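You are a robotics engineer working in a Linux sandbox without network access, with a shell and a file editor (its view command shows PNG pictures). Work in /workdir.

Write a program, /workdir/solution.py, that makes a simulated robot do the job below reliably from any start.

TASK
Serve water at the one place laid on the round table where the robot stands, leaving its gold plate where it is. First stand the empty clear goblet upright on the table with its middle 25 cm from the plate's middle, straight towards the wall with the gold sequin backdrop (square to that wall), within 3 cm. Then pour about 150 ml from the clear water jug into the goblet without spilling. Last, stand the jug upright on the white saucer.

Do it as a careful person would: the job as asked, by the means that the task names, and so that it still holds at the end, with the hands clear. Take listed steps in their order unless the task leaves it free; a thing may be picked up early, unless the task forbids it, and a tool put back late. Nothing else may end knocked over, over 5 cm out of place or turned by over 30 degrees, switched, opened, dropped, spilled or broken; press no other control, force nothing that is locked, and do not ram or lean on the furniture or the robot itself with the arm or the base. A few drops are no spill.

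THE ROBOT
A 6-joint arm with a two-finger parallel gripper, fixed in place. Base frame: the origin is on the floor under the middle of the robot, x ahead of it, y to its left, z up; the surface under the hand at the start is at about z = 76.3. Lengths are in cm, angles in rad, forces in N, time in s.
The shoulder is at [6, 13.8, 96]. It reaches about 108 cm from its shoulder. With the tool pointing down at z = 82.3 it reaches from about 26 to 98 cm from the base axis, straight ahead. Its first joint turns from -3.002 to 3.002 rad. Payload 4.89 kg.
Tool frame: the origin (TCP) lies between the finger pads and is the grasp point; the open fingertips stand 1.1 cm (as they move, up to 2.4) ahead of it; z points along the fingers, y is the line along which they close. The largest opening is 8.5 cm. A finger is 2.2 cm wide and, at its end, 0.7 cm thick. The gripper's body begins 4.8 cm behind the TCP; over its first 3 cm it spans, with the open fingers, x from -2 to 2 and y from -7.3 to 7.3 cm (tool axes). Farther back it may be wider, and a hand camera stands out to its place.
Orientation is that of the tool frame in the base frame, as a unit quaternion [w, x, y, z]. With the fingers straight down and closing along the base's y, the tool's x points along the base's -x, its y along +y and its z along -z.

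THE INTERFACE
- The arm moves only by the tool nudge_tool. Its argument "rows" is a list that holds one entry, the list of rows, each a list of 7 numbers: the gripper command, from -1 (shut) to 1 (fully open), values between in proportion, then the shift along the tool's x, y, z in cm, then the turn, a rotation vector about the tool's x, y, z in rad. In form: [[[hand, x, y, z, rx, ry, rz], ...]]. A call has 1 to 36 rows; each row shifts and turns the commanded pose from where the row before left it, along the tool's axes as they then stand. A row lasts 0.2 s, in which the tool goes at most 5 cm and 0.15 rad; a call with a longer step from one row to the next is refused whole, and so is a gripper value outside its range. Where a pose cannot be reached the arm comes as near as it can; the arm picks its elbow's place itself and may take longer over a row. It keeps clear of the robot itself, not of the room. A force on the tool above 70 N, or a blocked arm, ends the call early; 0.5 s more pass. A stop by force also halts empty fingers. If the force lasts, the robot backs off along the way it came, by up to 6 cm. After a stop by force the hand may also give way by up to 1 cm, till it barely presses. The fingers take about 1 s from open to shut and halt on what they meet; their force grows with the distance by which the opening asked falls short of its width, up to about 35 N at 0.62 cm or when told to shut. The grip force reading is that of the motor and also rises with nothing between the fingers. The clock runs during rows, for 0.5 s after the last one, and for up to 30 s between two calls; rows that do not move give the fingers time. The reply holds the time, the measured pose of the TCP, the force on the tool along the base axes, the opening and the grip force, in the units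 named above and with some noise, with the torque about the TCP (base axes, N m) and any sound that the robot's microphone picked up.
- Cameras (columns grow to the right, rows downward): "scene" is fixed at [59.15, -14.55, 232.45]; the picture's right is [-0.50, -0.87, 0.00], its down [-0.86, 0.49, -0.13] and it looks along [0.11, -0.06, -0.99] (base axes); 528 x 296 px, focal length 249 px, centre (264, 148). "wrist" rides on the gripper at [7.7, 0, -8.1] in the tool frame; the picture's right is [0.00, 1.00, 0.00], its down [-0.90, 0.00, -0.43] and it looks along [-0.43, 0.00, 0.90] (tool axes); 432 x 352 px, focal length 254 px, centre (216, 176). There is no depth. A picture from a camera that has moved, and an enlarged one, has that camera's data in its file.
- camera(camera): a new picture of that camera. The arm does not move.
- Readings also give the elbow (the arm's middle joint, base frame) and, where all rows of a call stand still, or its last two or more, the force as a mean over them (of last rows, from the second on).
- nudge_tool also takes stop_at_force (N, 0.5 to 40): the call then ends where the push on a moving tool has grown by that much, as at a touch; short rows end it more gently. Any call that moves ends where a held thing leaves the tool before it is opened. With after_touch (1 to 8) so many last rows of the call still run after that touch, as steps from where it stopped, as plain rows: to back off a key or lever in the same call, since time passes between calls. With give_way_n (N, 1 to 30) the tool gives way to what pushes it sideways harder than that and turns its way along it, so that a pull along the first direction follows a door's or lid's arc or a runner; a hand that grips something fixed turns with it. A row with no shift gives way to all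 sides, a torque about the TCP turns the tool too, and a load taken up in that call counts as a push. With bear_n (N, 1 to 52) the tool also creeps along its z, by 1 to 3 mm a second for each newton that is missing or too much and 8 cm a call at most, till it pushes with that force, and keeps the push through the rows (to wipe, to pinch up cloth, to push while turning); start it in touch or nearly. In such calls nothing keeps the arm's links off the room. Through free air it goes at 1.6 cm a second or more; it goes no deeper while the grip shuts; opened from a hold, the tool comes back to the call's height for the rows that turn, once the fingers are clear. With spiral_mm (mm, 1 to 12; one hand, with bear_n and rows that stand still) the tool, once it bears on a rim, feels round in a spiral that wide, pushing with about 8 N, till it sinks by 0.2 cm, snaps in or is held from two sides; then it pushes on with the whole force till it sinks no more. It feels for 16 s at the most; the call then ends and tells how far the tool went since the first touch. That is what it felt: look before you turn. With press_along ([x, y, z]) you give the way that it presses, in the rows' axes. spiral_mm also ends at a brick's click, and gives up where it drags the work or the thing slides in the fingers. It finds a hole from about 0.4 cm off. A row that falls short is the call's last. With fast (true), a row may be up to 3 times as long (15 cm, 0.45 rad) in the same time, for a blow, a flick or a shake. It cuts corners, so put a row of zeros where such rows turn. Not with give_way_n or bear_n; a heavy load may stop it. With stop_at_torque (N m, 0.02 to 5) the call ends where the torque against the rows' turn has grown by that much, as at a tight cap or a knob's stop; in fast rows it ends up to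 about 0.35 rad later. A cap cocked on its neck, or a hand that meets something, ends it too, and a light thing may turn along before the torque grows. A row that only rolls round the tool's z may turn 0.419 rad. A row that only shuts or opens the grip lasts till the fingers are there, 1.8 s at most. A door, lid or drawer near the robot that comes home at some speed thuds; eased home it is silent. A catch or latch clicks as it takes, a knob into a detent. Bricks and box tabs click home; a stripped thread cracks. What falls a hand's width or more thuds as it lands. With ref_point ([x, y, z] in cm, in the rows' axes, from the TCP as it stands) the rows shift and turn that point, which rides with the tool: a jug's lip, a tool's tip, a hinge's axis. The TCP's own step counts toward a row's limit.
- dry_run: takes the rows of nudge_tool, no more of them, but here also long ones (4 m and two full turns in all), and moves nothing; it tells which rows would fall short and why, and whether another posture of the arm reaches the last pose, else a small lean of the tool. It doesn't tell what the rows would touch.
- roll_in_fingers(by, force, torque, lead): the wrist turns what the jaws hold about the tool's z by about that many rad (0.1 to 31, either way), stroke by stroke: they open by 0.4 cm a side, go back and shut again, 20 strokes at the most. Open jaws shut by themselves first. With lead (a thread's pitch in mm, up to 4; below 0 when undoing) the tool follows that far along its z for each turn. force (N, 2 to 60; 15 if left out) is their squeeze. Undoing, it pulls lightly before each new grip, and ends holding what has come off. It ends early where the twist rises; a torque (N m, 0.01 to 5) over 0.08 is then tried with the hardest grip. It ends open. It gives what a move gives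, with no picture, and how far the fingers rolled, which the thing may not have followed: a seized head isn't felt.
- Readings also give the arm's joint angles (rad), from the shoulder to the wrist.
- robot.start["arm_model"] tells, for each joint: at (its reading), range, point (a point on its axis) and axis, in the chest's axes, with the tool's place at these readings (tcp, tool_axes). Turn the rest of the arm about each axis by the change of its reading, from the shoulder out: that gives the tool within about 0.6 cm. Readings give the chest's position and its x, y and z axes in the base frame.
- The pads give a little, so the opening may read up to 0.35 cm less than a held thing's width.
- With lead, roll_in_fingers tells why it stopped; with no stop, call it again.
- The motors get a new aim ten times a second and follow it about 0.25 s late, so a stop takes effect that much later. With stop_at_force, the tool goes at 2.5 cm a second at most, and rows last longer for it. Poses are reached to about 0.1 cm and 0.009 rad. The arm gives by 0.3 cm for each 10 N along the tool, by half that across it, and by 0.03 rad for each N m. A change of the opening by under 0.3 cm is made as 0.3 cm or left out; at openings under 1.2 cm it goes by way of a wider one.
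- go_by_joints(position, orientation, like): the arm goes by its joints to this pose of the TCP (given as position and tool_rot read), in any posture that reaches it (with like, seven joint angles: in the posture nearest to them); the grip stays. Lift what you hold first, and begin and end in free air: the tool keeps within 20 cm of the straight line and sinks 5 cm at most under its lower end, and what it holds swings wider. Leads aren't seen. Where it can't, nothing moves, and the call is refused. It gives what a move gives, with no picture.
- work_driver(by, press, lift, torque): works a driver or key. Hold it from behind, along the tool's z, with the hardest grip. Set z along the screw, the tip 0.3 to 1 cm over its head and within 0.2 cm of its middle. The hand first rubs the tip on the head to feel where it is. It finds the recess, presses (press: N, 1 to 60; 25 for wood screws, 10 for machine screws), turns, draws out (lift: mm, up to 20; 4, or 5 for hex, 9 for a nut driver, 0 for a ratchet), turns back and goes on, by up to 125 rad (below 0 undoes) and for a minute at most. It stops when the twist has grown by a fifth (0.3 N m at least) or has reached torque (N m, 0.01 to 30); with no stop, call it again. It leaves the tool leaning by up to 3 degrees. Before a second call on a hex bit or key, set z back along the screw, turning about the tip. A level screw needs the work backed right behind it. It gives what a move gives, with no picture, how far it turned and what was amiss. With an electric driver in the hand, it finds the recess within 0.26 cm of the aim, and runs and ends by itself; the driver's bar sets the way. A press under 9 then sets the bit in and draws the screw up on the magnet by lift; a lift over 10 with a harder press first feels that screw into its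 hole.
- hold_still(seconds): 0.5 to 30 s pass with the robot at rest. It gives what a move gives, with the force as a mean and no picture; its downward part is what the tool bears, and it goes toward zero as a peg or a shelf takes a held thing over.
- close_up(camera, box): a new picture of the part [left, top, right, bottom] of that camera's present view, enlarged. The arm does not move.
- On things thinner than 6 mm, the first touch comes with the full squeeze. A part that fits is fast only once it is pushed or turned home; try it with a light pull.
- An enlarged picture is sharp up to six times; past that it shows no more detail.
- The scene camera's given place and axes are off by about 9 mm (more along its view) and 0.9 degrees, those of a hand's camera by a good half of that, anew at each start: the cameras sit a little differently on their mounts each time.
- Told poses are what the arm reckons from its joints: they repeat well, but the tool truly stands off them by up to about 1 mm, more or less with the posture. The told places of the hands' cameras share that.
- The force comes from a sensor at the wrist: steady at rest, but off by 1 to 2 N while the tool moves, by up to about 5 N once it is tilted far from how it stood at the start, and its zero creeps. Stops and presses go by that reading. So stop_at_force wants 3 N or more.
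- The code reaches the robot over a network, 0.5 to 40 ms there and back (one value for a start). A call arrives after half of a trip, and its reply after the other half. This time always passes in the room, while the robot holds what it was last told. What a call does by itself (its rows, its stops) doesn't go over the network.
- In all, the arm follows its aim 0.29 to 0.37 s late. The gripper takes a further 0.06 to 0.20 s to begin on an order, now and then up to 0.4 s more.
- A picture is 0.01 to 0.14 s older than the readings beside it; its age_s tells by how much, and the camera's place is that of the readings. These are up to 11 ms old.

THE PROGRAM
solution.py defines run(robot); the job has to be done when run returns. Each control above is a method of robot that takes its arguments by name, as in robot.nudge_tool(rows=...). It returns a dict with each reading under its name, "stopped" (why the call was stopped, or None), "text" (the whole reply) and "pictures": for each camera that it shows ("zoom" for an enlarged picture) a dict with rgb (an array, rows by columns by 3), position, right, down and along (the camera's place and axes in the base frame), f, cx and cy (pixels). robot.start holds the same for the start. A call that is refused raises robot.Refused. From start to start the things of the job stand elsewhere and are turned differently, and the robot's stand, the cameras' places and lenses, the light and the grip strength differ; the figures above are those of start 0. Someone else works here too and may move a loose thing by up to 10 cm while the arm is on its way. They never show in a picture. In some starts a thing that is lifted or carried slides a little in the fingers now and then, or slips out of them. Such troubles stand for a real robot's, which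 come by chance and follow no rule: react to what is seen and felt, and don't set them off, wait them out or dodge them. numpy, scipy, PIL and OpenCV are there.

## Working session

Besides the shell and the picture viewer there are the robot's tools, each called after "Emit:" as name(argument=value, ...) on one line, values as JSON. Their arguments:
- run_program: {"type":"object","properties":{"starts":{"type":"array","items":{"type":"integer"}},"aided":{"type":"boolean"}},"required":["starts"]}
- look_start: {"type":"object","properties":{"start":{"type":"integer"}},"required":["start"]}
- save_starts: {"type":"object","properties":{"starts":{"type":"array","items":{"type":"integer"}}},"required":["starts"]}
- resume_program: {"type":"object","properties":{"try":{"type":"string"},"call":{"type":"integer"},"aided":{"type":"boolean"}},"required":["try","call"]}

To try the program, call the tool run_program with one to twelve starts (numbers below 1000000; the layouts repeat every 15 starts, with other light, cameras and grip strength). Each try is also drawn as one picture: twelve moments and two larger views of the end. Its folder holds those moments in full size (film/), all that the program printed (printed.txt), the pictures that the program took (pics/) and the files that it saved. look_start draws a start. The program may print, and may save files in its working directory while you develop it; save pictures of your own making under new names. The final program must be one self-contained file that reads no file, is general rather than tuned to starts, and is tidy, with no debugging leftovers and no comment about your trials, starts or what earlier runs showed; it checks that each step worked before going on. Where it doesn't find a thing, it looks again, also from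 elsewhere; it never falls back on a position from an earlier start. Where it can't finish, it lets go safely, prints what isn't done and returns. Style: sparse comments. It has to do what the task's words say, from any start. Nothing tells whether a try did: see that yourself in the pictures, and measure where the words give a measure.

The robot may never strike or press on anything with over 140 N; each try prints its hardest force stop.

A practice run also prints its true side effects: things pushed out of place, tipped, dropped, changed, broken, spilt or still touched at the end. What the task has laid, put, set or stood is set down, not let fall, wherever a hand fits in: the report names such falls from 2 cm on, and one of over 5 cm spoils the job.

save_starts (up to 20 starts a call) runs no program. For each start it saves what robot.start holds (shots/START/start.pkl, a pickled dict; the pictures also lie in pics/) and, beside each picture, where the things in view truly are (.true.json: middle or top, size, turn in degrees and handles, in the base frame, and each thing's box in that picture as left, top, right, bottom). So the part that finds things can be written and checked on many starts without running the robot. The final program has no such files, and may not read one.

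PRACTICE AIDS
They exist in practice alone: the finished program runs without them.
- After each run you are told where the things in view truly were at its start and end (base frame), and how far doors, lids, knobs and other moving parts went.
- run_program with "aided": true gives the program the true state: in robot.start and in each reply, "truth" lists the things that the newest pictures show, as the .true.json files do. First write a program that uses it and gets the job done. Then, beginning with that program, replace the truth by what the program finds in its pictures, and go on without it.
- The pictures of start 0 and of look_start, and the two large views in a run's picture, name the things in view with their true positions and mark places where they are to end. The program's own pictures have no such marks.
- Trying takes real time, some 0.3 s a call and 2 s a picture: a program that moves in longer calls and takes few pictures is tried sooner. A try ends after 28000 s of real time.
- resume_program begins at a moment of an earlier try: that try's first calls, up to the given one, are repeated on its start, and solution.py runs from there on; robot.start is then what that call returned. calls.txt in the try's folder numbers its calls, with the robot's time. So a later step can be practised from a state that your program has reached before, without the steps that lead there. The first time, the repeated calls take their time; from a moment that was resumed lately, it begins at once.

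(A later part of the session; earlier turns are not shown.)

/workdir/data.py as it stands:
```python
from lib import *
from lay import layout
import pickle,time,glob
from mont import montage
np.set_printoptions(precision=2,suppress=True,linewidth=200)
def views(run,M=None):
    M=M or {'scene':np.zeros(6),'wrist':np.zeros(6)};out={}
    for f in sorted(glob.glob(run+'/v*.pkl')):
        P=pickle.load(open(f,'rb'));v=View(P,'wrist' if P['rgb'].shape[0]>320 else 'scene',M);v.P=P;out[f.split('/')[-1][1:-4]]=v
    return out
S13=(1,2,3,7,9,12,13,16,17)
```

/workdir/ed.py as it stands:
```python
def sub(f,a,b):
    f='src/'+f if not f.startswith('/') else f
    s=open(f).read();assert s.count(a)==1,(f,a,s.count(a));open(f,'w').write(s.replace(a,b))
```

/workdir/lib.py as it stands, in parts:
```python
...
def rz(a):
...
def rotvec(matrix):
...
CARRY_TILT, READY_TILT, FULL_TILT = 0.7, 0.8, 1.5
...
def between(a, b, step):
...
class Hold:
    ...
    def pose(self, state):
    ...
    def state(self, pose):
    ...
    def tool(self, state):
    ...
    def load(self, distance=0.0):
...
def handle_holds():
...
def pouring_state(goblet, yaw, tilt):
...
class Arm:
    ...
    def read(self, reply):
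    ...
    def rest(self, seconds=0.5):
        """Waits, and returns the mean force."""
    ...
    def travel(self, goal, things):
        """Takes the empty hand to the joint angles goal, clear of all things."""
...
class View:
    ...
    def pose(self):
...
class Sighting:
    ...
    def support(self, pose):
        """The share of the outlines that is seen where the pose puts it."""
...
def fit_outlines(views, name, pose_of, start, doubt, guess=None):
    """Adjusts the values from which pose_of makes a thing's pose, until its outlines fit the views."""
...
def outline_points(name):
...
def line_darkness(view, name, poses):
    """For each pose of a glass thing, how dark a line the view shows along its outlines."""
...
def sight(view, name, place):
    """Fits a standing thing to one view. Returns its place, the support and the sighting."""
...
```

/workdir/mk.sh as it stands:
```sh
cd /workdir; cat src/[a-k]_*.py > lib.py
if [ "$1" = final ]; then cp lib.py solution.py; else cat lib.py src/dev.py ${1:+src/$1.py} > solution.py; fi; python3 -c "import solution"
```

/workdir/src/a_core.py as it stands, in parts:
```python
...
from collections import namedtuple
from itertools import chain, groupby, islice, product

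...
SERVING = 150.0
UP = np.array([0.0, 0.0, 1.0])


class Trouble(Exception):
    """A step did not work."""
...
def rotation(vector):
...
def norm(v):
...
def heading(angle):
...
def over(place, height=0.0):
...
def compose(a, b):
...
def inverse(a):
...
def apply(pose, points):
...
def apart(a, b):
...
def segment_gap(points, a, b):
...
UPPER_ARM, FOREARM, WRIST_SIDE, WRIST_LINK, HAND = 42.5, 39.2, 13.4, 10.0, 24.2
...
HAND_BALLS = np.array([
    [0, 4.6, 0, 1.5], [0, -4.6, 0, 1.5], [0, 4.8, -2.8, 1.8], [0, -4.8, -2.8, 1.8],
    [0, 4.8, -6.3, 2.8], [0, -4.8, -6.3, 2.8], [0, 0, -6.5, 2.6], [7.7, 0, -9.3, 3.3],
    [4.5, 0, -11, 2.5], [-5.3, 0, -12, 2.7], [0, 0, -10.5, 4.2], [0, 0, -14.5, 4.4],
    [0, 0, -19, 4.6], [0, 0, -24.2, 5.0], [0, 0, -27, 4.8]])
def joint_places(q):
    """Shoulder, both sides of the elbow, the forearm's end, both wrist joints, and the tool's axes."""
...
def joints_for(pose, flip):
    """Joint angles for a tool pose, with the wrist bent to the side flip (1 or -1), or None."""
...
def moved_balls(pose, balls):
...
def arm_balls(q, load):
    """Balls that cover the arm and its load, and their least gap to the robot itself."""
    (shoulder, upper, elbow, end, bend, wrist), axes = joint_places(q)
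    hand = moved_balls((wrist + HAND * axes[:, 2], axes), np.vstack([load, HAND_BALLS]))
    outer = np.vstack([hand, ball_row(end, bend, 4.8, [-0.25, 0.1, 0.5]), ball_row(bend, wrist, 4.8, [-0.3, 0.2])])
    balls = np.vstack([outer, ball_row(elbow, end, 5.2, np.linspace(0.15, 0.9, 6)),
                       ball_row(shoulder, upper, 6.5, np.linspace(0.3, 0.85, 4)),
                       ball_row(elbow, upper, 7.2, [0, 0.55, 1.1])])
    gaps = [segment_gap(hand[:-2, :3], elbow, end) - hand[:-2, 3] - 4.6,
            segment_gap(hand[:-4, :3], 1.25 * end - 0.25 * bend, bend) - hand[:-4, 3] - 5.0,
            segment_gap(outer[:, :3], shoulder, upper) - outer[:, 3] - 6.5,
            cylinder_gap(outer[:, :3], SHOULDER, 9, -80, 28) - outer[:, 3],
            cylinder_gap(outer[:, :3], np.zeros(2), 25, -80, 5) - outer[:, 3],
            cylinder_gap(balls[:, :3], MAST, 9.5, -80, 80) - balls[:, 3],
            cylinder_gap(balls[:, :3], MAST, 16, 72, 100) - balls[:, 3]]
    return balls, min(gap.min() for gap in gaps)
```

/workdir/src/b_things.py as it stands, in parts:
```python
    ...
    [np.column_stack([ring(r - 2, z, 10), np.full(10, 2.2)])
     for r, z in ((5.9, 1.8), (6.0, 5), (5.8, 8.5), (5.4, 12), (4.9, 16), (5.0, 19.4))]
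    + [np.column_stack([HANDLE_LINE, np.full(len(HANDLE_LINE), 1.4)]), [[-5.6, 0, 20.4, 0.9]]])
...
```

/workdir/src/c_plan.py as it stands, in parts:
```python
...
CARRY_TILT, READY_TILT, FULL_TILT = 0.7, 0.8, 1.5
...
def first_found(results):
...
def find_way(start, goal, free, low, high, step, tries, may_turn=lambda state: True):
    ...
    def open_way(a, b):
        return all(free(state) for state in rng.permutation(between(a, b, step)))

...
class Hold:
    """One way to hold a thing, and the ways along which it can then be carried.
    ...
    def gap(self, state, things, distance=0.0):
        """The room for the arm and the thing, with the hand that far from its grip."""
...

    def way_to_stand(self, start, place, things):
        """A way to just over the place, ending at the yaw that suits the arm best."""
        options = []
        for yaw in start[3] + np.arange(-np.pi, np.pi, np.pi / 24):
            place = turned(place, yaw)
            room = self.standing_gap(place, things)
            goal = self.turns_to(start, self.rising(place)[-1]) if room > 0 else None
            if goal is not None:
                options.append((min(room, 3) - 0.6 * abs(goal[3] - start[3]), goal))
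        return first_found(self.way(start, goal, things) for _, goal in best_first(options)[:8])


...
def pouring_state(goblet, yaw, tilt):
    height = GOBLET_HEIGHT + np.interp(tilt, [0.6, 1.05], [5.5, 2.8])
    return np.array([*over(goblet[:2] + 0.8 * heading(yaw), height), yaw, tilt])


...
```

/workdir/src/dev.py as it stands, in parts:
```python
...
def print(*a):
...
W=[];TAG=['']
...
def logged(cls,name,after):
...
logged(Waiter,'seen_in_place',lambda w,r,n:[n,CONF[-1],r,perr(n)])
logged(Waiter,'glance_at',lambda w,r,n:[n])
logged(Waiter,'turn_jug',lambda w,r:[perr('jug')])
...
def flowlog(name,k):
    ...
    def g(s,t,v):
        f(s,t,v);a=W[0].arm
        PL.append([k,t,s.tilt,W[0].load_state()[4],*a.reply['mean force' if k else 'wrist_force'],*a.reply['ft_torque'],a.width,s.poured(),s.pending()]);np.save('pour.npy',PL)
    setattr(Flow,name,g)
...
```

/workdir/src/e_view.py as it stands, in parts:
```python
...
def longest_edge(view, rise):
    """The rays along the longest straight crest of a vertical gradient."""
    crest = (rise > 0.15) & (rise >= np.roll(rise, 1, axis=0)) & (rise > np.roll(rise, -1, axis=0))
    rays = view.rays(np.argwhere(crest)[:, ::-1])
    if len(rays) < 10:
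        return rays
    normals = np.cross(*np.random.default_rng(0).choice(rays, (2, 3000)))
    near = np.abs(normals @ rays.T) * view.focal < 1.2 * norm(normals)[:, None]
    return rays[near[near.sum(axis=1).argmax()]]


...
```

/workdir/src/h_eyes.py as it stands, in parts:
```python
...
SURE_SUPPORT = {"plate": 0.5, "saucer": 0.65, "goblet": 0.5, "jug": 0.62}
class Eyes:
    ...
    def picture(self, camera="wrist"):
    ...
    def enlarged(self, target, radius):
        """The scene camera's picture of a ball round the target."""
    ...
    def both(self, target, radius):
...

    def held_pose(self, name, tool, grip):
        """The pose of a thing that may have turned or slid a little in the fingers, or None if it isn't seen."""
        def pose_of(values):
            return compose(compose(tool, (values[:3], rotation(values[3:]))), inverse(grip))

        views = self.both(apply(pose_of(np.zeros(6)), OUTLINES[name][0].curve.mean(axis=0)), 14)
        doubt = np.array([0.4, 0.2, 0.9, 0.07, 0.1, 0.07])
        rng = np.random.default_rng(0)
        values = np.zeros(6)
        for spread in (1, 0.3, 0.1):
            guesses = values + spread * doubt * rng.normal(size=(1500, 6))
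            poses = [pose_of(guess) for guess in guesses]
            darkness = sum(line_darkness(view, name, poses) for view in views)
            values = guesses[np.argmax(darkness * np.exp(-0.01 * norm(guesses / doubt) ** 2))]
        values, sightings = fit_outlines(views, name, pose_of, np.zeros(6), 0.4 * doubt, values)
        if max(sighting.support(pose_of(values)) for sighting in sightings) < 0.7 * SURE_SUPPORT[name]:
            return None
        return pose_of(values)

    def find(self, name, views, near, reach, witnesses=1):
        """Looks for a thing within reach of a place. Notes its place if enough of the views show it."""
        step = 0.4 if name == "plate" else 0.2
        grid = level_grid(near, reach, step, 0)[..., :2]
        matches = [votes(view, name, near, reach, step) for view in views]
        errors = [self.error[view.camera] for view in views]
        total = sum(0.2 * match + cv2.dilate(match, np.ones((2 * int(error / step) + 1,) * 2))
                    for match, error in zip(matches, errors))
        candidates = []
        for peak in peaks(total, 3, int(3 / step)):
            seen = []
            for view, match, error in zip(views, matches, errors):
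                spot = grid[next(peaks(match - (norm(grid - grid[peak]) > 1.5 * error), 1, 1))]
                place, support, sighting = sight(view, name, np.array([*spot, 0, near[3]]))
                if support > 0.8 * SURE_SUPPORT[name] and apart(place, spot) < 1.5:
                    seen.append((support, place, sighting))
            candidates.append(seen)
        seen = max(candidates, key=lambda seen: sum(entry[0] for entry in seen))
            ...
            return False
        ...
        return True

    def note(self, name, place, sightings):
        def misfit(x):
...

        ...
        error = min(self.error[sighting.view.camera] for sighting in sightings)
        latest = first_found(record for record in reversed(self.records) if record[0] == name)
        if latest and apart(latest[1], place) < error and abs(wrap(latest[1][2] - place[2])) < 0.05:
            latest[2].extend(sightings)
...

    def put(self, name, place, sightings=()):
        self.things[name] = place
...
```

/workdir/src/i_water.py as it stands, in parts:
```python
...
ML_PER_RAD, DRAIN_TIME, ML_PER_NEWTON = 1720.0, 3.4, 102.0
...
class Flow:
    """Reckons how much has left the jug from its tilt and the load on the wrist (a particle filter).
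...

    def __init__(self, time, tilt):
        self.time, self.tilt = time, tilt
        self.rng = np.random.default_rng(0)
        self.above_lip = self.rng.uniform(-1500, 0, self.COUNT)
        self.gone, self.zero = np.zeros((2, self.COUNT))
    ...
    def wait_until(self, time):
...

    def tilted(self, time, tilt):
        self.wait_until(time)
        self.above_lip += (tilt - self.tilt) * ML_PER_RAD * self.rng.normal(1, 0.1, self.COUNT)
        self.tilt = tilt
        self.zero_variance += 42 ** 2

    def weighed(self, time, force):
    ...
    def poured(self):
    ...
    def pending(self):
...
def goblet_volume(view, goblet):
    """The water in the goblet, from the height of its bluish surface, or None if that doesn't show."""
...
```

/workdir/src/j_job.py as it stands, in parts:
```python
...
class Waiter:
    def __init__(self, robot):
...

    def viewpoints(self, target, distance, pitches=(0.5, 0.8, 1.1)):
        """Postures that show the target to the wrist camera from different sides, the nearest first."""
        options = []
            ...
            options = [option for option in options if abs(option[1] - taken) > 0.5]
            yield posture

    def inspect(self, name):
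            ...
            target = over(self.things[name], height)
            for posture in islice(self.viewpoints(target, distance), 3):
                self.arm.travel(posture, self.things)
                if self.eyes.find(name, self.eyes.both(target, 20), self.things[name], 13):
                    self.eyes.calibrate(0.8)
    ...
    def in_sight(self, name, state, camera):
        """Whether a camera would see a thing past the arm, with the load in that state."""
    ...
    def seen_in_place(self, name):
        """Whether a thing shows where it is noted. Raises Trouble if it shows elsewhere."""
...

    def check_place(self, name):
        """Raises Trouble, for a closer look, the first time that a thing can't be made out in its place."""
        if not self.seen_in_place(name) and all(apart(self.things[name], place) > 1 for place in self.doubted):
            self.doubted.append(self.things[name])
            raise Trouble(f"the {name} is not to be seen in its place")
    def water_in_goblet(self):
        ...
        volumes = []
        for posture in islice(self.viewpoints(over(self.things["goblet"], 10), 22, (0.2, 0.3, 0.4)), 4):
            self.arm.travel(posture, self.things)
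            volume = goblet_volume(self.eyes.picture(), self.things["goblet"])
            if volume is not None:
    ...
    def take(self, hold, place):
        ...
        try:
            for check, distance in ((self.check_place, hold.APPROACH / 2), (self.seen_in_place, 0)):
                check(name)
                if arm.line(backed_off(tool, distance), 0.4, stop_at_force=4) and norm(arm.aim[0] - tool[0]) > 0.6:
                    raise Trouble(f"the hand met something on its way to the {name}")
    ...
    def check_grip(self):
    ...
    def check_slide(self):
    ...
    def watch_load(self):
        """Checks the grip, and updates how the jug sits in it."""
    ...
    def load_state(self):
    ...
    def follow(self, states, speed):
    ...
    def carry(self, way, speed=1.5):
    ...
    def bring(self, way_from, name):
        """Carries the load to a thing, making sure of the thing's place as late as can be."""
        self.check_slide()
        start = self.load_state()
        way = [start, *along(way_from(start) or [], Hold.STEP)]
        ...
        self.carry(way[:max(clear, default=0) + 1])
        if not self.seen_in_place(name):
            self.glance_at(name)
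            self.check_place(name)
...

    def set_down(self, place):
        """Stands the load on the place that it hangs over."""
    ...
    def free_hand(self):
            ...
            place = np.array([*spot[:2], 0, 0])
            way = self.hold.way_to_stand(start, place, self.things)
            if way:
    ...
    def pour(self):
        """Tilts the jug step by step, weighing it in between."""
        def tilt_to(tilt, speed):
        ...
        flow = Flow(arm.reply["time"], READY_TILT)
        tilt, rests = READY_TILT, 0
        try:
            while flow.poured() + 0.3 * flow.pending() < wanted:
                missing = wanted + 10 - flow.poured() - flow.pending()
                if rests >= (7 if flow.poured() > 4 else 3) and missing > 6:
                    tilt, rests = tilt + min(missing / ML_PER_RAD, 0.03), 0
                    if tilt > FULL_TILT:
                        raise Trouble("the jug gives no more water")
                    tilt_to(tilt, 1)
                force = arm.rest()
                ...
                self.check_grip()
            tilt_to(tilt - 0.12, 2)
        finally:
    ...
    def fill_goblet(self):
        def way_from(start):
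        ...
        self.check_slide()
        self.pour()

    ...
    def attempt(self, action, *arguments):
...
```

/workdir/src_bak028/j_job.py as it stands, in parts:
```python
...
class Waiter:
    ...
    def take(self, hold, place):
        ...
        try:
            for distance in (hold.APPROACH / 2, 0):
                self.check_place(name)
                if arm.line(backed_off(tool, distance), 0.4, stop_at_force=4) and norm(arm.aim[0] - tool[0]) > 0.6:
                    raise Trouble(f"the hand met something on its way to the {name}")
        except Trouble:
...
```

View /workdir/pics/m.png

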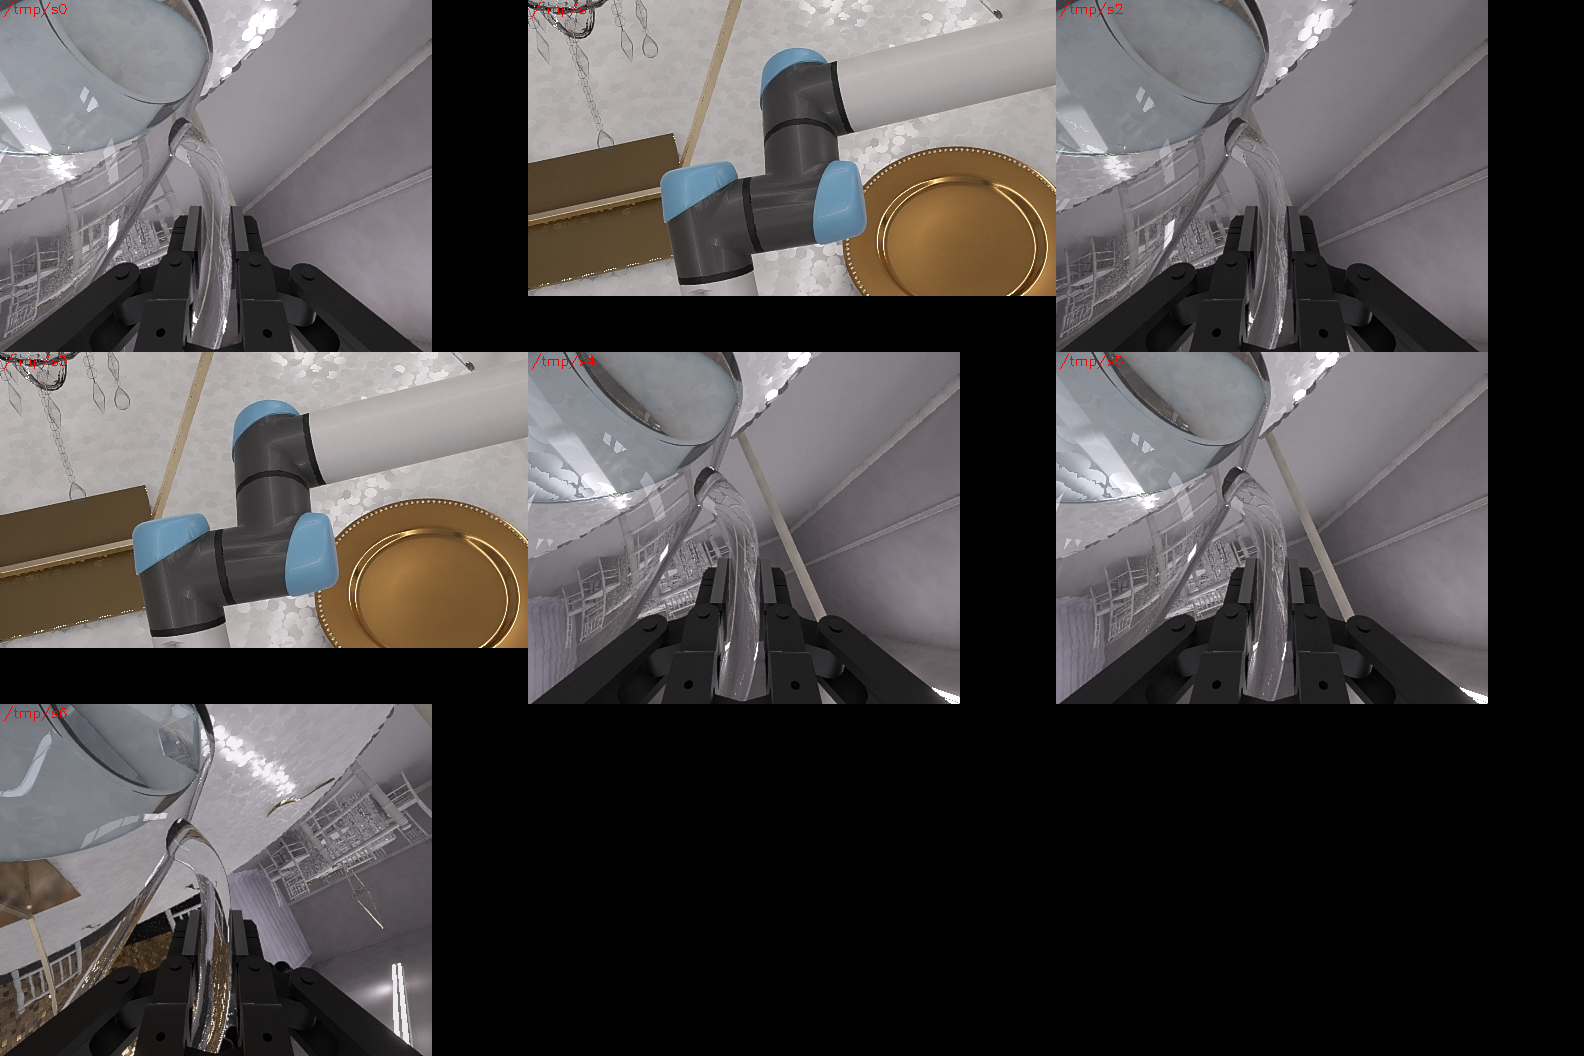

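```bash
cd /workdir && cat > t8.py <<'E'
from data import *
def detail(q,load=np.zeros((0,4))):
    (shoulder, upper, elbow, end, bend, wrist), axes = joint_places(q)
    hand = moved_balls((wrist + HAND * axes[:, 2], axes), np.vstack([load, HAND_BALLS]))
    g=[segment_gap(hand[:-2, :3], elbow, end) - hand[:-2, 3] - 4.6,segment_gap(hand[:-4, :3], 1.25 * end - 0.25 * bend, bend) - hand[:-4, 3] - 5.0]
    return g
for q in([-1.02,0.7,1.61,2.48,2.64,-1.72],[-1.03,0.76,1.6,2.52,2.7,-1.74],[-0.88,0.74,1.39,2.37,2.67,-1.79],[-1.03,0.84,1.43,2.49,2.72,-1.8]):print(*detail(np.array(q)))
R=[]
for f in glob.glob('runs/02[89]*/v*wrist*.pkl')+glob.glob('runs/030*/v*wrist*.pkl'):
    P=pickle.load(open(f,'rb'));qs=[q for q in(joints_for(P['tool'],1),joints_for(P['tool'],-1)) if q is not None]
    if qs:
        d=max((np.concatenate(detail(q)) for q in qs),key=min);R.append((d.min().round(1),d.argmin(),f[5:]))
for r in sorted(R)[:22]:print(*r)
E
python3 t8.py
```

```text
[ 8.66 14.33  5.99 12.62  2.51 10.11  6.1   3.74  3.85  7.59  3.25  3.07  4.38] [ 6.71 12.96  4.45 11.62  1.75  9.6   5.53  2.86  3.45  6.24  2.77]
[ 8.06 13.89  5.35 12.2   1.84  9.72  5.61  3.88  3.79  6.94  2.83  2.77  4.24] [ 5.86 12.37  3.56 11.08  0.9   9.15  4.94  3.01  3.38  5.78  2.39]
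[ 8.27 14.16  5.57 12.47  2.05  9.98  5.85  4.23  4.08  7.02  3.04  2.92  4.31] [ 6.15 12.74  3.85 11.43  1.15  9.46  5.23  3.37  3.67  5.77  2.58]
[ 7.81 13.79  5.08 12.11  1.54  9.65  5.45  4.32  4.02  6.51  2.7   2.68  4.2 ] [ 5.49 12.25  3.15 10.97  0.47  9.07  4.75  3.47  3.61  5.4   2.26]
0.2 22 029_start4/v096_wrist_watch_load-jug.pkl
0.2 22 029_start4/v098_wrist_seen_in_place-goblet.pkl
0.3 20 028_start21/v196_wrist_inspect-jug.pkl
0.3 20 030_start36/v192_wrist_inspect-jug.pkl
1.1 20 030_start31/v203_wrist_inspect-jug.pkl
1.2 20 028_start28/v215_wrist_inspect-jug.pkl
1.2 20 030_start32/v193_wrist_inspect-jug.pkl
1.3 20 028_start19/v191_wrist_inspect-jug.pkl
1.3 20 030_start37/v058_wrist_inspect-plate.pkl
1.4 18 028_start28/v093_wrist_watch_load-jug.pkl
1.4 18 028_start28/v095_wrist_check_place-goblet.pkl
1.4 18 028_start28/v192_wrist_watch_load-jug.pkl
1.4 20 029_start4/v065_wrist_inspect-goblet.pkl
1.6 18 030_start43/v180_wrist_watch_load-jug.pkl
1.6 18 030_start43/v182_wrist_seen_in_place-saucer.pkl
1.7 18 030_start43/v174_wrist_watch_load-jug.pkl
1.7 18 030_start43/v176_wrist_seen_in_place-saucer.pkl
1.9 17 030_start37/v230_wrist_inspect-jug.pkl
2.1 22 028_start28/v202_wrist_watch_load-jug.pkl
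2.1 22 028_start28/v204_wrist_check_place-saucer.pkl
2.2 7 029_start4/v061_wrist_inspect-plate.pkl
2.2 17 030_start35/v235_wrist_inspect-jug.pkl
```

```bash
cd /workdir && python3 - <<'E'
from ed import sub
sub('a_core.py','''    gaps = [segment_gap(hand[:-2, :3], elbow, end) - hand[:-2, 3] - 4.6,
            segment_gap(hand[:-4, :3], 1.25 * end - 0.25 * bend, bend) - hand[:-4, 3] - 5.0,
''','''    from_wrist = segment_gap(hand[:-4, :3], 1.25 * end - 0.25 * bend, bend) - hand[:-4, 3] - 5.0
    gaps = [from_wrist, from_wrist[len(load):] - 1.3,
            segment_gap(hand[:-2, :3], elbow, end) - hand[:-2, 3] - 4.6,
''')
sub('a_core.py','UP = np.array([0.0, 0.0, 1.0])\n','UP = np.array([0.0, 0.0, 1.0])\nRANDOM = np.random.default_rng(0)\n')
sub('c_plan.py','    rng = np.random.default_rng(0)\n','')
sub('c_plan.py','rng.permutation','RANDOM.permutation');sub('c_plan.py','rng.uniform','RANDOM.uniform')
sub('e_view.py','np.random.default_rng(0).choice','RANDOM.choice')
s=open('src/i_water.py').read().replace('        self.rng = np.random.default_rng(0)\n','').replace('self.rng','RANDOM');open('src/i_water.py','w').write(s)
sub('b_things.py','(5.9, 1.8)','(5.1, 1.8)')
s=open('src/h_eyes.py').read();a=s.index('    def held_pose');b=s.index('    def find(')
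s=s[:a]+'''    def held_pose(self, name, tool, grip):
        """The pose of a thing that may have turned or slid a little in the fingers, or None if it isn't seen."""
        def pose_of(values):
            return compose(compose(tool, (values[:3], rotation(values[3:]))), inverse(grip))

        values, doubt = np.zeros(6), np.array([0.4, 0.2, 0.9, 0.07, 0.1, 0.07])
        view = self.enlarged(apply(pose_of(values), outline_points(name).mean(axis=0)), 14)
        for spread in (1, 0.3, 0.1):
            guesses = values + spread * doubt * RANDOM.normal(size=(1500, 6))
            darkness = line_darkness(view, name, map(pose_of, guesses))
            values = guesses[np.argmax(darkness * np.exp(-0.01 * norm(guesses / doubt) ** 2))]
        values, (sighting,) = fit_outlines([view], name, pose_of, np.zeros(6), 0.4 * doubt, values)
        return pose_of(values) if sighting.support(pose_of(values)) > 0.95 * SURE_SUPPORT[name] else None

'''+s[b:];open('src/h_eyes.py','w').write(s)
sub('h_eyes.py','''        latest = first_found(record for record in reversed(self.records) if record[0] == name)
''','''        latest = self.latest(name)
''')
sub('h_eyes.py','''    def put(self, name''','''    def latest(self, name):
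        return first_found(record for record in reversed(self.records) if record[0] == name)

    def has_shown(self, camera, name):
        return any(sighting.view.camera == camera for sighting in self.latest(name)[2])

    def put(self, name''')
sub('c_plan.py','goblet[:2] + 0.8 * heading(yaw)','goblet[:2] + 0.4 * heading(yaw)')
sub('c_plan.py','''    def way_to_stand(self, start, place, things):''','''    def way_to_stand(self, start, place, things, least_room=0.0):''')
sub('c_plan.py','if room > 0 else None\n            if goal','if room > least_room else None\n            if goal')
sub('j_job.py','way = self.hold.way_to_stand(start, place, self.things)','way = self.hold.way_to_stand(start, place, self.things, least_room=2.5)')
sub('j_job.py','''    def viewpoints(self, target, distance, pitches=(0.5, 0.8, 1.1)):
        """Postures that show the target to the wrist camera from different sides, the nearest first."""''','''    def looks_at(self, target, distance, pitches=(0.5, 0.8, 1.1)):
        """Yields the wrist camera's pictures of the target from different sides, the nearest first."""''')
sub('j_job.py','''            yield posture
''','''            if self.attempt(self.arm.travel, posture, self.things):
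                yield self.eyes.picture()
''')
sub('j_job.py','''            for posture in islice(self.viewpoints(target, distance), 3):
                self.arm.travel(posture, self.things)
                if self.eyes.find(name, self.eyes.both(target, 20), self.things[name], 13):''','''            for view in islice(self.looks_at(target, distance), 3):
                if self.eyes.find(name, [view, self.eyes.enlarged(target, 20)], self.things[name], 13):''')
sub('j_job.py','''        for posture in islice(self.viewpoints(over(self.things["goblet"], 10), 22, (0.2, 0.3, 0.4)), 4):
            self.arm.travel(posture, self.things)
            volume = goblet_volume(self.eyes.picture(), self.things["goblet"])''','''        for view in islice(self.looks_at(over(self.things["goblet"], 10), 22, (0.2, 0.3, 0.4)), 4):
            volume = goblet_volume(view, self.things["goblet"])''')
sub('j_job.py','''    def check_place(self, name):
        """Raises Trouble, for a closer look, the first time that a thing can't be made out in its place."""
        if not self.seen_in_place(name) and all(apart(self.things[name], place) > 1 for place in self.doubted):
''','''    def doubt_place(self, name):
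        """Raises Trouble, for a closer look, the first time that a thing can't be made out in its place."""
        if all(apart(self.things[name], place) > 1 for place in self.doubted):
''')
sub('j_job.py','''            for check, distance in ((self.check_place, hold.APPROACH / 2), (self.seen_in_place, 0)):
                check(name)
''','''            for distance in (hold.APPROACH / 2, 0):
                if not self.seen_in_place(name) and distance:
                    self.doubt_place(name)
''')
s=open('src/j_job.py').read();a=s.index('        if not self.seen_in_place(name):\n            self.glance_at');b=s.index('    def set_down')
s=s[:a]+'''        missed = False
        for camera in ("scene", "wrist"):
            if self.clear_view(name, camera):
                if self.seen_in_place(name):
                    break
                missed |= self.eyes.has_shown(camera, name)
        else:
            if missed:
                self.doubt_place(name)
        self.carry(way_from(self.load_state()))
        self.seen_in_place(name)

    def clear_view(self, name, camera):
        """Moves the load until the camera has a thing in sight. Returns whether that could be done."""
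        start, shifts = self.load_state(), range(-24, 25, 8)
        if self.in_sight(name, start, camera):
            return True
        changes = np.array(list(product(shifts, shifts, (0, 8), np.arange(-2.4, 2.5, 0.3), [0])))
        states = start + changes[np.argsort(norm(changes / Hold.STEP))]
        good = (s for s in states if self.in_sight(name, s, camera) and self.hold.gap(s, self.things) > 3)
        way = first_found(self.hold.way(start, state, self.things) for state in islice(good, 5))
        if way:
            self.carry(way)
        return bool(way)

'''+s[b:];open('src/j_job.py','w').write(s)
sub('j_job.py','''                if rests >= (7 if flow.poured() > 4 else 3) and missing > 6:
                    tilt, rests = tilt + min(missing / ML_PER_RAD, 0.03), 0
''','''                if rests >= (7 if flow.poured() > 4 else 3) and missing > 6:
                    if next(steps) % 4 == 0:
                        self.watch_load()
                    tilt, rests = self.load_state()[4] + min(missing / ML_PER_RAD, 0.03), 0
''')
sub('j_job.py','        tilt, rests = READY_TILT, 0\n','        steps, rests = count(1), 0\n')
sub('j_job.py','tilt_to(tilt - 0.12, 2)','tilt_to(self.load_state()[4] - 0.12, 2)')
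sub('a_core.py','chain, groupby','chain, count, groupby')
sub('dev.py',"logged(Waiter,'glance_at',lambda w,r,n:[n])","logged(Waiter,'clear_view',lambda w,r,n,c:[n,c,r])")
E
grep -n "count" src/[a-j]_*.py; sed -n '/def pour/,/def place_goblet/p' src/j_job.py
```

```text
src/a_core.py:7:from itertools import chain, count, groupby, islice, product
src/a_core.py:100:def ring(radius, height, count=72):
src/a_core.py:101:    a = np.linspace(0, 2 * np.pi, count, endpoint=False)
src/a_core.py:102:    return np.column_stack([radius * np.cos(a), radius * np.sin(a), np.full(count, height)])
src/c_plan.py:32:    count = int(np.ceil(norm((b - a) / step))) or 1
src/c_plan.py:33:    return a + np.arange(1, count + 1)[:, None] / count * (b - a)
src/c_plan.py:144:        """The goal with its yaw counted so that the wrist gets there without passing a joint's end."""
src/d_arm.py:47:        count = int(np.ceil(costs.sum())) + 2
src/d_arm.py:48:        pace = np.minimum(np.minimum(np.arange(count), np.arange(count)[::-1]) + 1, 3)
src/g_fit.py:6:        self.count = len(outline_points(name))
src/g_fit.py:35:        return np.sum(np.abs(self.misfit(pose)) < 1) / self.count
src/g_fit.py:81:def peaks(match, count, spacing):
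src/g_fit.py:83:    for _ in range(count):
src/j_job.py:271:        steps, rests = count(1), 0
    def pour(self):
        """Tilts the jug step by step, weighing it in between."""
        def tilt_to(tilt, speed):
            self.follow([self.load_state(), pouring_state(self.things["goblet"], yaw, tilt)], speed)
            flow.tilted(arm.reply["time"], hold.state(compose(arm.pose, inverse(hold.planned)))[4])

        arm, hold = self.arm, self.hold
        yaw, wanted = self.load_state()[3], SERVING - self.served
        flow = Flow(arm.reply["time"], READY_TILT)
        steps, rests = count(1), 0
        try:
            while flow.poured() + 0.3 * flow.pending() < wanted:
                missing = wanted + 10 - flow.poured() - flow.pending()
                if rests >= (7 if flow.poured() > 4 else 3) and missing > 6:
                    if next(steps) % 4 == 0:
                        self.watch_load()
                    tilt, rests = self.load_state()[4] + min(missing / ML_PER_RAD, 0.03), 0
                    if tilt > FULL_TILT:
                        raise Trouble("the jug gives no more water")
                    tilt_to(tilt, 1)
                force = arm.rest()
                flow.weighed(arm.reply["time"], force)
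                rests += 1
                self.check_grip()
            tilt_to(self.load_state()[4] - 0.12, 2)
        finally:
            self.served += flow.poured()
        arm.rest(2)
        tilt_to(READY_TILT, 1)
        self.watch_load()

    # ---- the steps

    def place_goblet(self):
```

```bash
cd /workdir && python3 - <<'E'
from ed import sub
sub('a_core.py','chain, count, groupby','chain, groupby')
s=open('src/j_job.py').read();a=s.index('    def pour(self)');b=s.index('    # ---- the steps')
s=s[:a]+'''    def pour(self):
        """Tilts the jug step by step, weighing it in between."""
        def tilt():
            return self.load_state()[4]

        def tilt_by(angle, speed):
            if tilt() + angle > FULL_TILT:
                raise Trouble("the jug gives no more water")
            self.follow([self.load_state(), pouring_state(self.things["goblet"], yaw, tilt() + angle)], speed)
            flow.tilted(arm.reply["time"], angle)

        arm, yaw, wanted = self.arm, self.load_state()[3], SERVING - self.served
        flow = Flow(arm.reply["time"])
        watched, rests = tilt(), 0
        try:
            while flow.poured() + 0.3 * flow.pending() < wanted:
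                missing, flowing = wanted + 10 - flow.poured() - flow.pending(), flow.poured() > 4
                if rests >= (7 if flowing else 3) and missing > 6:
                    if not flowing and tilt() > watched + 0.13:
                        self.watch_load()
                        watched = tilt()
                    self.check_slide()
                    tilt_by(min(missing / ML_PER_RAD, 0.03), 1)
                    rests = 0
                force = arm.rest()
                flow.weighed(arm.reply["time"], force)
                rests += 1
                self.check_grip()
            tilt_by(-0.12, 2)
        finally:
            self.served += flow.poured()
        arm.rest(2)
        tilt_by(READY_TILT - tilt(), 1)
        self.watch_load()

'''+s[b:];open('src/j_job.py','w').write(s)
sub('j_job.py','''        self.check_slide()
        self.pour()''','''        self.pour()''')
sub('i_water.py','''    def __init__(self, time, tilt):
        self.time, self.tilt = time, tilt
''','''    def __init__(self, time):
        self.time = time
''')
sub('i_water.py','''    def tilted(self, time, tilt):
        self.wait_until(time)
        self.above_lip += (tilt - self.tilt) * ML_PER_RAD * RANDOM.normal(1, 0.1, self.COUNT)
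        self.tilt = tilt
''','''    def tilted(self, time, angle):
        self.wait_until(time)
        self.above_lip += angle * ML_PER_RAD * RANDOM.normal(1, 0.1, self.COUNT)
''')
sub('dev.py','PL.append([k,t,s.tilt,','PL.append([k,t,W[0].hold.state(compose(a.pose,inverse(W[0].hold.planned)))[4],')
E
sh mk.sh; python3 - <<'E'
import numpy as np,glob
np.set_printoptions(precision=2,suppress=True,linewidth=200)
for f in sorted(glob.glob('runs/030*/pour.npy'))[:6]:
    A=np.load(f);B=A[A[:,0]==0];print(np.degrees(B[:,2]-B[:,3])[:-1]-np.degrees(B[:,2]-B[:,3]).mean())
E
python3 t.py
```

```text
[-0.05 -0.02  0.24  0.12  0.07 -0.12 -0.08 -0.26  0.08 -0.2  -0.17  0.03 -0.16  0.01  0.12  0.25  0.15  0.04 -0.25 -0.03  0.16]
[-0.36  0.02 -0.06 -0.32 -0.09  0.15 -0.27 -0.04 -0.16  0.09  0.08  0.07  0.12 -0.04 -0.07 -0.06 -0.01  0.19  0.01  0.03  0.45]
[-0.02 -0.12  0.04 -0.3  -0.19 -0.33 -0.01  0.13 -0.03 -0.04  0.05 -0.09  0.05  0.08 -0.08 -0.04  0.38 -0.12  0.42  0.08]
[-0.12  0.04  0.06 -0.05 -0.08  0.12 -0.02 -0.13  0.06  0.14 -0.11 -0.03 -0.11  0.04  0.2  -0.39 -0.12  0.08]
[-0.16 -0.07 -0.11 -0.15 -0.12 -0.08  0.16  0.04  0.2   0.03 -0.08 -0.12 -0.07 -0.09 -0.07  0.02 -0.02  0.09  0.37]
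[-0.03  0.06 -0.01  0.12 -0.13 -0.19  0.09  0.12 -0.09 -0.01  0.12 -0.06 -0.01 -0.14 -0.04 -0.21 -0.21 -0.12  0.12  0.15]
0 0.3s goblet -1 -0.25 -0.0 5.4 2 dist 17.0
   1.1s (1, 0) 0.6 1 turn -1.14 entry 0.7 room 3.0 4 (3, np.float64(0.65))
1 0.2s goblet -1 -0.25 -0.0 5.6 2 dist 20.0
   0.5s (-1, 0) 0.9 1 turn -0.04 entry 6.5 room 3.0 2 (2, np.float64(-0.0))
2 0.2s goblet -1 -0.25 0.2 4.0 2 dist 21.0
   0.8s (1, 3) 0.8 1 turn -0.94 entry 5.8 room 1.9 3 (2, np.float64(-0.26))
3 0.2s goblet -1 -0.25 -0.0 5.4 2 dist 20.0
   1.1s (1, 3) 0.8 1 turn 0.06 entry 4.3 room 3.0 3 (3, np.float64(-0.0))
4 0.2s goblet -1 -0.25 -0.0 5.2 2 dist 21.0
   0.9s (-1, 3) 0.8 1 turn 0.26 entry 7.5 room 3.0 2 (2, np.float64(-0.0))
5 0.2s goblet -1 -0.25 -0.0 5.2 2 dist 21.0
   1.0s (-1, 3) 0.8 1 turn -0.94 entry 5.9 room 3.0 2 (2, np.float64(-0.0))
6 0.2s goblet -1 -0.25 -0.0 5.2 2 dist 21.0
   1.0s (-1, 3) 0.8 1 turn 0.26 entry 7.5 room 3.0 2 (2, np.float64(-0.0))
7 0.2s goblet -1 -0.25 -0.0 3.8 2 dist 21.0
   0.5s (-1, 3) 0.8 1 turn 0.76 entry 3.2 room 3.0 2 (2, np.float64(-0.0))
8 0.2s goblet -1 -0.25 -0.0 5.4 2 dist 19.0
   1.0s (1, 0) 0.6 1 turn -1.04 entry 0.9 room 3.0 3 (3, np.float64(0.79))
9 0.2s goblet -1 -0.25 -0.0 4.9 2 dist 12.0
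   0.6s (1, 0) 0.6 1 turn -1.44 entry 0.8 room 3.0 4 (3, np.float64(1.05))
10 0.2s goblet -1 -0.25 -0.0 4.2 2 dist 9.0
   1.3s (1, 3) 0.6 1 turn -2.54 entry 0.3 room 3.0 3 (2, np.float64(0.52))
11 0.2s goblet -1 -0.25 -0.0 5.4 2 dist 21.0
   0.8s (-1, 3) 0.8 1 turn -1.24 entry 6.3 room 3.0 2 (2, np.float64(-0.0))
12 0.2s goblet -1 -0.25 -0.0 5.1 2 dist 20.0
   1.3s (1, 3) 0.8 1 turn -1.54 entry 5.7 room 2.0 4 (3, np.float64(-0.13))
13 0.2s goblet -1 -0.25 -0.0 5.1 2 dist 20.0
   0.5s (1, 3) 0.6 1 turn -1.54 entry 0.8 room 2.6 3 (3, np.float64(-0.0))
14 0.2s goblet -1 -0.25 -0.0 4.4 2 dist 13.0
   0.5s (1, 0) 0.6 1 turn -1.44 entry 0.8 room 2.7 4 (3, np.float64(1.05))
```

```bash
cd /workdir && python3 - <<'E'
from ed import sub
sub('j_job.py','''            self.follow([self.load_state(), pouring_state(self.things["goblet"], yaw, tilt() + angle)], speed)
            flow.tilted(arm.reply["time"], angle)
''','''            before = arm.pose[1]
            self.follow([self.load_state(), pouring_state(self.things["goblet"], yaw, tilt() + angle)], speed)
            flow.tilted(arm.reply["time"], -rotvec(arm.pose[1] @ before.T) @ rz(yaw)[:, 1])
''')
E
sh mk.sh; python3 - <<'E'
from data import *
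h=handle_holds()[5];a=h.tool(pouring_state(np.zeros(4),.7,1.0))[1];b=h.tool(pouring_state(np.zeros(4),.7,1.03))[1];print(-rotvec(b@a.T)@rz(.7)[:,1])
E
cat > unused.py <<'E'
import ast,re,sys
s=open('lib.py').read();t=ast.parse(s);names=set()
for n in ast.walk(t):
    if isinstance(n,(ast.FunctionDef,ast.ClassDef)):names.add(n.name)
    if isinstance(n,ast.Name) and isinstance(n.ctx,ast.Store):names.add(n.id)
    if isinstance(n,ast.Attribute) and isinstance(n.ctx,ast.Store):names.add(n.attr)
    if isinstance(n,ast.alias):names.add(n.asname or n.name)
    if isinstance(n,ast.arg):names.add(n.arg)
    if isinstance(n,ast.ExceptHandler) and n.name:names.add(n.name)
loads={n.id for n in ast.walk(t) if isinstance(n,ast.Name) and isinstance(n.ctx,ast.Load)}
attrs={n.attr for n in ast.walk(t) if isinstance(n,ast.Attribute) and isinstance(n.ctx,ast.Load)}
import builtins
print('unused',names-loads-attrs,'undefined',loads-names-set(dir(builtins)))
print('self undefined',{n.attr for n in ast.walk(t) if isinstance(n,ast.Attribute) and isinstance(n.value,ast.Name) and n.value.id in('self','arm','hold','flow')}-names)
print([i+1 for i,l in enumerate(s.split('\n')) if len(l)>120],len(s.split('\n')))
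E
python3 unused.py
```

```text
0.030000000000000013
unused {'run', '_'} undefined set()
self undefined set()
[511, 916] 1464
```

Emit:
run_program(starts=[37,42,35,32,20,44,38,39,45,46,49,52])

```text
start 37: the program ran to its end; ended at 324 s after 224 calls; force stops 0; side effects: none; picture: runs/031_start37/film.png
truly, at the start (base frame, cm): goblet middle [43.0, -77.0, 83.7], turned 180.0 degrees; front round table top [40.0, -105.0, 76.3], turned 180.0 degrees; water jug middle [51.5, -52.7, 86.8], turned -24.0 degrees; saucer top [72.1, -46.0, 76.9], turned 86.0 degrees
truly, at the end (base frame, cm): goblet middle [22.7, -75.9, 83.7], turned 172.0 degrees; front round table top [40.0, -105.0, 76.3], turned 180.0 degrees; water jug middle [74.3, -44.9, 88.1], turned 21.0 degrees
truly, parts that move: flat-topped stand chandelier turns from -35 (shut) to 35 (open) degrees: 0 at the start, 0 to 0 on the way, 0 at the end
Trouble: the jug is not to be seen in its place
About 143 ml served.

start 42: the program ran to its end; ended at 548 s after 364 calls; force stops 0; side effects: none; picture: runs/031_start42/film.png
truly, at the start (base frame, cm): goblet middle [77.8, -17.0, 83.7], turned -135.0 degrees; front round table top [95.5, -38.9, 76.3], turned -135.0 degrees; water jug middle [80.2, 17.8, 86.8], turned -33.0 degrees; saucer top [55.6, 14.5, 76.9], turned 123.0 degrees
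truly, at the end (base frame, cm): goblet middle [62.8, -30.5, 83.7], turned -136.0 degrees; front round table top [95.5, -38.9, 76.3], turned -135.0 degrees; water jug middle [54.5, 12.2, 88.1], turned -120.0 degrees
truly, parts that move: flat-topped stand chandelier turns from -35 (shut) to 35 (open) degrees: 0 at the start, 0 to 0 on the way, 0 at the end
Trouble: the jug has slid in the fingers
Trouble: the jug has slid in the fingers
About 154 ml served.

start 35: the program ran to its end; ended at 296 s after 210 calls; force stops 0; side effects: none; picture: runs/031_start35/film.png
truly, at the start (base frame, cm): goblet middle [43.0, -72.0, 83.7], turned 180.0 degrees; front round table top [40.0, -100.0, 76.3], turned 180.0 degrees; water jug middle [68.7, -49.4, 86.8], turned 104.0 degrees; saucer top [50.5, -34.1, 76.9], turned -95.0 degrees; fork middle [-4.8, -56.4, 77.1], turned -33.0 degrees
truly, at the end (base frame, cm): goblet middle [22.2, -71.3, 83.7], turned 165.0 degrees; front round table top [40.0, -100.0, 76.3], turned 180.0 degrees; water jug middle [52.2, -32.5, 88.0], turned 41.0 degrees; fork middle [-4.8, -56.4, 77.1], turned -33.0 degrees
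truly, parts that move: flat-topped stand chandelier turns from -35 (shut) to 35 (open) degrees: 0 at the start, 0 to 0 on the way, 0 at the end
About 161 ml served.

start 32: the program ran to its end; ended at 294 s after 207 calls; force stops 0; side effects: none; picture: runs/031_start32/film.png
truly, at the start (base frame, cm): goblet middle [43.0, -72.0, 83.7], turned 180.0 degrees; front round table top [40.0, -100.0, 76.3], turned 180.0 degrees; water jug middle [51.4, -51.9, 86.8], turned 178.0 degrees; saucer top [60.1, -34.1, 76.9], turned -2.0 degrees; saucer middle [60.1, -34.1, 77.3], turned -2.0 degrees
truly, at the end (base frame, cm): goblet middle [23.0, -70.8, 83.7], turned 158.0 degrees; front round table top [40.0, -100.0, 76.3], turned 180.0 degrees; water jug middle [58.1, -33.3, 88.1], turned 162.0 degrees; saucer middle [60.6, -34.1, 77.3], turned 0.0 degrees
About 178 ml served.

start 20: the program ran to its end; ended at 303 s after 210 calls; force stops 0; side effects: none; picture: runs/031_start20/film.png
truly, at the start (base frame, cm): goblet middle [43.0, -72.0, 83.7], turned 180.0 degrees; front round table top [40.0, -100.0, 76.3], turned 180.0 degrees; water jug middle [68.7, -49.4, 86.8], turned 104.0 degrees; saucer top [50.5, -34.1, 76.9], turned -95.0 degrees
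truly, at the end (base frame, cm): goblet middle [23.0, -70.9, 83.7], turned 173.0 degrees; front round table top [40.0, -100.0, 76.3], turned 180.0 degrees; water jug middle [53.0, -33.6, 88.1], turned 3.0 degrees
truly, parts that move: flat-topped stand chandelier turns from -35 (shut) to 35 (open) degrees: 0 at the start, 0 to 0 on the way, 0 at the end
About 154 ml served.

start 44: the program ran to its end; ended at 295 s after 212 calls; force stops 0; side effects: none; picture: runs/031_start44/film.png
truly, at the start (base frame, cm): goblet middle [48.0, -72.0, 83.7], turned 180.0 degrees; front round table top [45.0, -100.0, 76.3], turned 180.0 degrees; water jug middle [65.0, -60.4, 86.8], turned -90.0 degrees; saucer top [65.6, -36.9, 76.9], turned 91.0 degrees
truly, at the end (base frame, cm): goblet middle [34.6, -67.3, 83.7], turned 179.0 degrees; front round table top [45.0, -100.0, 76.3], turned 180.0 degrees; water jug middle [64.4, -39.2, 88.1], turned -114.0 degrees
truly, parts that move: flat-topped stand chandelier turns from -35 (shut) to 35 (open) degrees: 0 at the start, 0 to 0 on the way, 0 at the end
About 152 ml served.

start 38: the program ran to its end; ended at 302 s after 206 calls; force stops 0; side effects: none; picture: runs/031_start38/film.png
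truly, at the start (base frame, cm): goblet middle [77.8, -17.0, 83.7], turned -135.0 degrees; front round table top [95.5, -38.9, 76.3], turned -135.0 degrees; water jug middle [81.6, 3.3, 86.8], turned -45.0 degrees; saucer top [67.5, 21.6, 76.9], turned -128.0 degrees; saucer middle [67.5, 21.6, 77.3], turned -128.0 degrees
truly, at the end (base frame, cm): goblet middle [61.3, -26.4, 83.7], turned -136.0 degrees; front round table top [95.5, -38.9, 76.3], turned -135.0 degrees; water jug middle [66.1, 19.5, 88.1], turned -120.0 degrees; saucer middle [67.5, 21.6, 77.3], turned -128.0 degrees
truly, parts that move: flat-topped stand chandelier turns from -35 (shut) to 35 (open) degrees: 0 at the start, 0 to 0 on the way, 0 at the end
About 149 ml served.

start 39: the program ran to its end; ended at 276 s after 205 calls; force stops 0; side effects: none; picture: runs/031_start39/film.png
truly, at the start (base frame, cm): goblet middle [48.0, -77.0, 83.7], turned 180.0 degrees; front round table top [45.0, -105.0, 76.3], turned 180.0 degrees; water jug middle [65.0, -65.4, 86.8], turned -90.0 degrees; saucer top [66.6, -42.4, 76.9], turned -127.0 degrees
truly, at the end (base frame, cm): goblet middle [37.4, -71.3, 83.7], turned 177.0 degrees; front round table top [45.0, -105.0, 76.3], turned 180.0 degrees; water jug middle [65.8, -44.9, 88.1], turned -110.0 degrees
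truly, parts that move: flat-topped stand chandelier turns from -35 (shut) to 35 (open) degrees: 0 at the start, 0 to 0 on the way, 0 at the end
About 162 ml served.

start 45: the program ran to its end; ended at 309 s after 222 calls; force stops 0; side effects: none; picture: runs/031_start45/film.png
truly, at the start (base frame, cm): goblet middle [74.3, -20.5, 83.7], turned -135.0 degrees; front round table top [91.9, -42.4, 76.3], turned -135.0 degrees; water jug middle [78.1, -0.3, 86.8], turned -45.0 degrees; saucer top [54.9, 13.9, 76.9], turned 41.0 degrees; saucer middle [54.9, 13.9, 77.3], turned 41.0 degrees
truly, at the end (base frame, cm): goblet middle [58.8, -26.7, 83.7], turned -133.0 degrees; front round table top [91.9, -42.4, 76.3], turned -135.0 degrees; water jug middle [55.7, 11.4, 88.2], turned -71.0 degrees; saucer middle [54.8, 13.8, 77.3], turned 41.0 degrees
truly, parts that move: flat-topped stand chandelier turns from -35 (shut) to 35 (open) degrees: 0 at the start, 0 to 0 on the way, 0 at the end
About 162 ml served.

start 46: the program ran to its end; ended at 281 s after 211 calls; force stops 0; side effects: none; picture: runs/031_start46/film.png
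truly, at the start (base frame, cm): goblet middle [77.8, -17.0, 83.7], turned -135.0 degrees; front round table top [95.5, -38.9, 76.3], turned -135.0 degrees; water jug middle [81.2, 15.3, 86.8], turned 38.0 degrees; saucer top [58.0, 12.7, 76.9], turned -135.0 degrees; fork middle [33.0, -39.7, 77.1], turned 12.0 degrees
truly, at the end (base frame, cm): goblet middle [60.9, -26.6, 83.7], turned -126.0 degrees; front round table top [95.5, -38.9, 76.3], turned -135.0 degrees; water jug middle [59.9, 13.8, 88.0], turned 31.0 degrees; saucer top [57.7, 12.7, 76.9], turned -133.0 degrees; fork middle [33.0, -39.7, 77.1], turned 12.0 degrees
truly, parts that move: flat-topped stand chandelier turns from -35 (shut) to 35 (open) degrees: 0 at the start, 0 to 0 on the way, 0 at the end
About 159 ml served.

start 49: the program ran to its end; ended at 288 s after 210 calls; force stops 0; side effects: none; picture: runs/031_start49/film.png
truly, at the start (base frame, cm): goblet middle [48.0, -77.0, 83.7], turned 180.0 degrees; front round table top [45.0, -105.0, 76.3], turned 180.0 degrees; water jug middle [76.1, -56.3, 86.8], turned 3.0 degrees; saucer top [55.8, -39.9, 76.9], turned 71.0 degrees
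truly, at the end (base frame, cm): goblet middle [28.3, -76.5, 83.7], turned -175.0 degrees; front round table top [45.0, -105.0, 76.3], turned 180.0 degrees; water jug middle [57.8, -38.4, 88.1], turned 37.0 degrees
truly, parts that move: flat-topped stand chandelier turns from -35 (shut) to 35 (open) degrees: 0 at the start, 0 to 0 on the way, 0 at the end
About 144 ml served.

start 52: the program ran to its end; ended at 332 s after 233 calls; force stops 0; side effects: none; picture: runs/031_start52/film.png
truly, at the start (base frame, cm): goblet middle [43.0, -77.0, 83.7], turned 180.0 degrees; front round table top [40.0, -105.0, 76.3], turned 180.0 degrees; water jug middle [51.5, -52.7, 86.8], turned -24.0 degrees; saucer top [72.1, -46.0, 76.9], turned 86.0 degrees
truly, at the end (base frame, cm): goblet middle [22.8, -75.9, 83.7], turned 173.0 degrees; front round table top [40.0, -105.0, 76.3], turned 180.0 degrees; water jug middle [74.2, -44.8, 88.1], turned 31.0 degrees
truly, parts that move: flat-topped stand chandelier turns from -35 (shut) to 35 (open) degrees: 0 at the start, 0 to 0 on the way, 0 at the end
Trouble: the jug is not to be seen in its place
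About 142 ml served.
```

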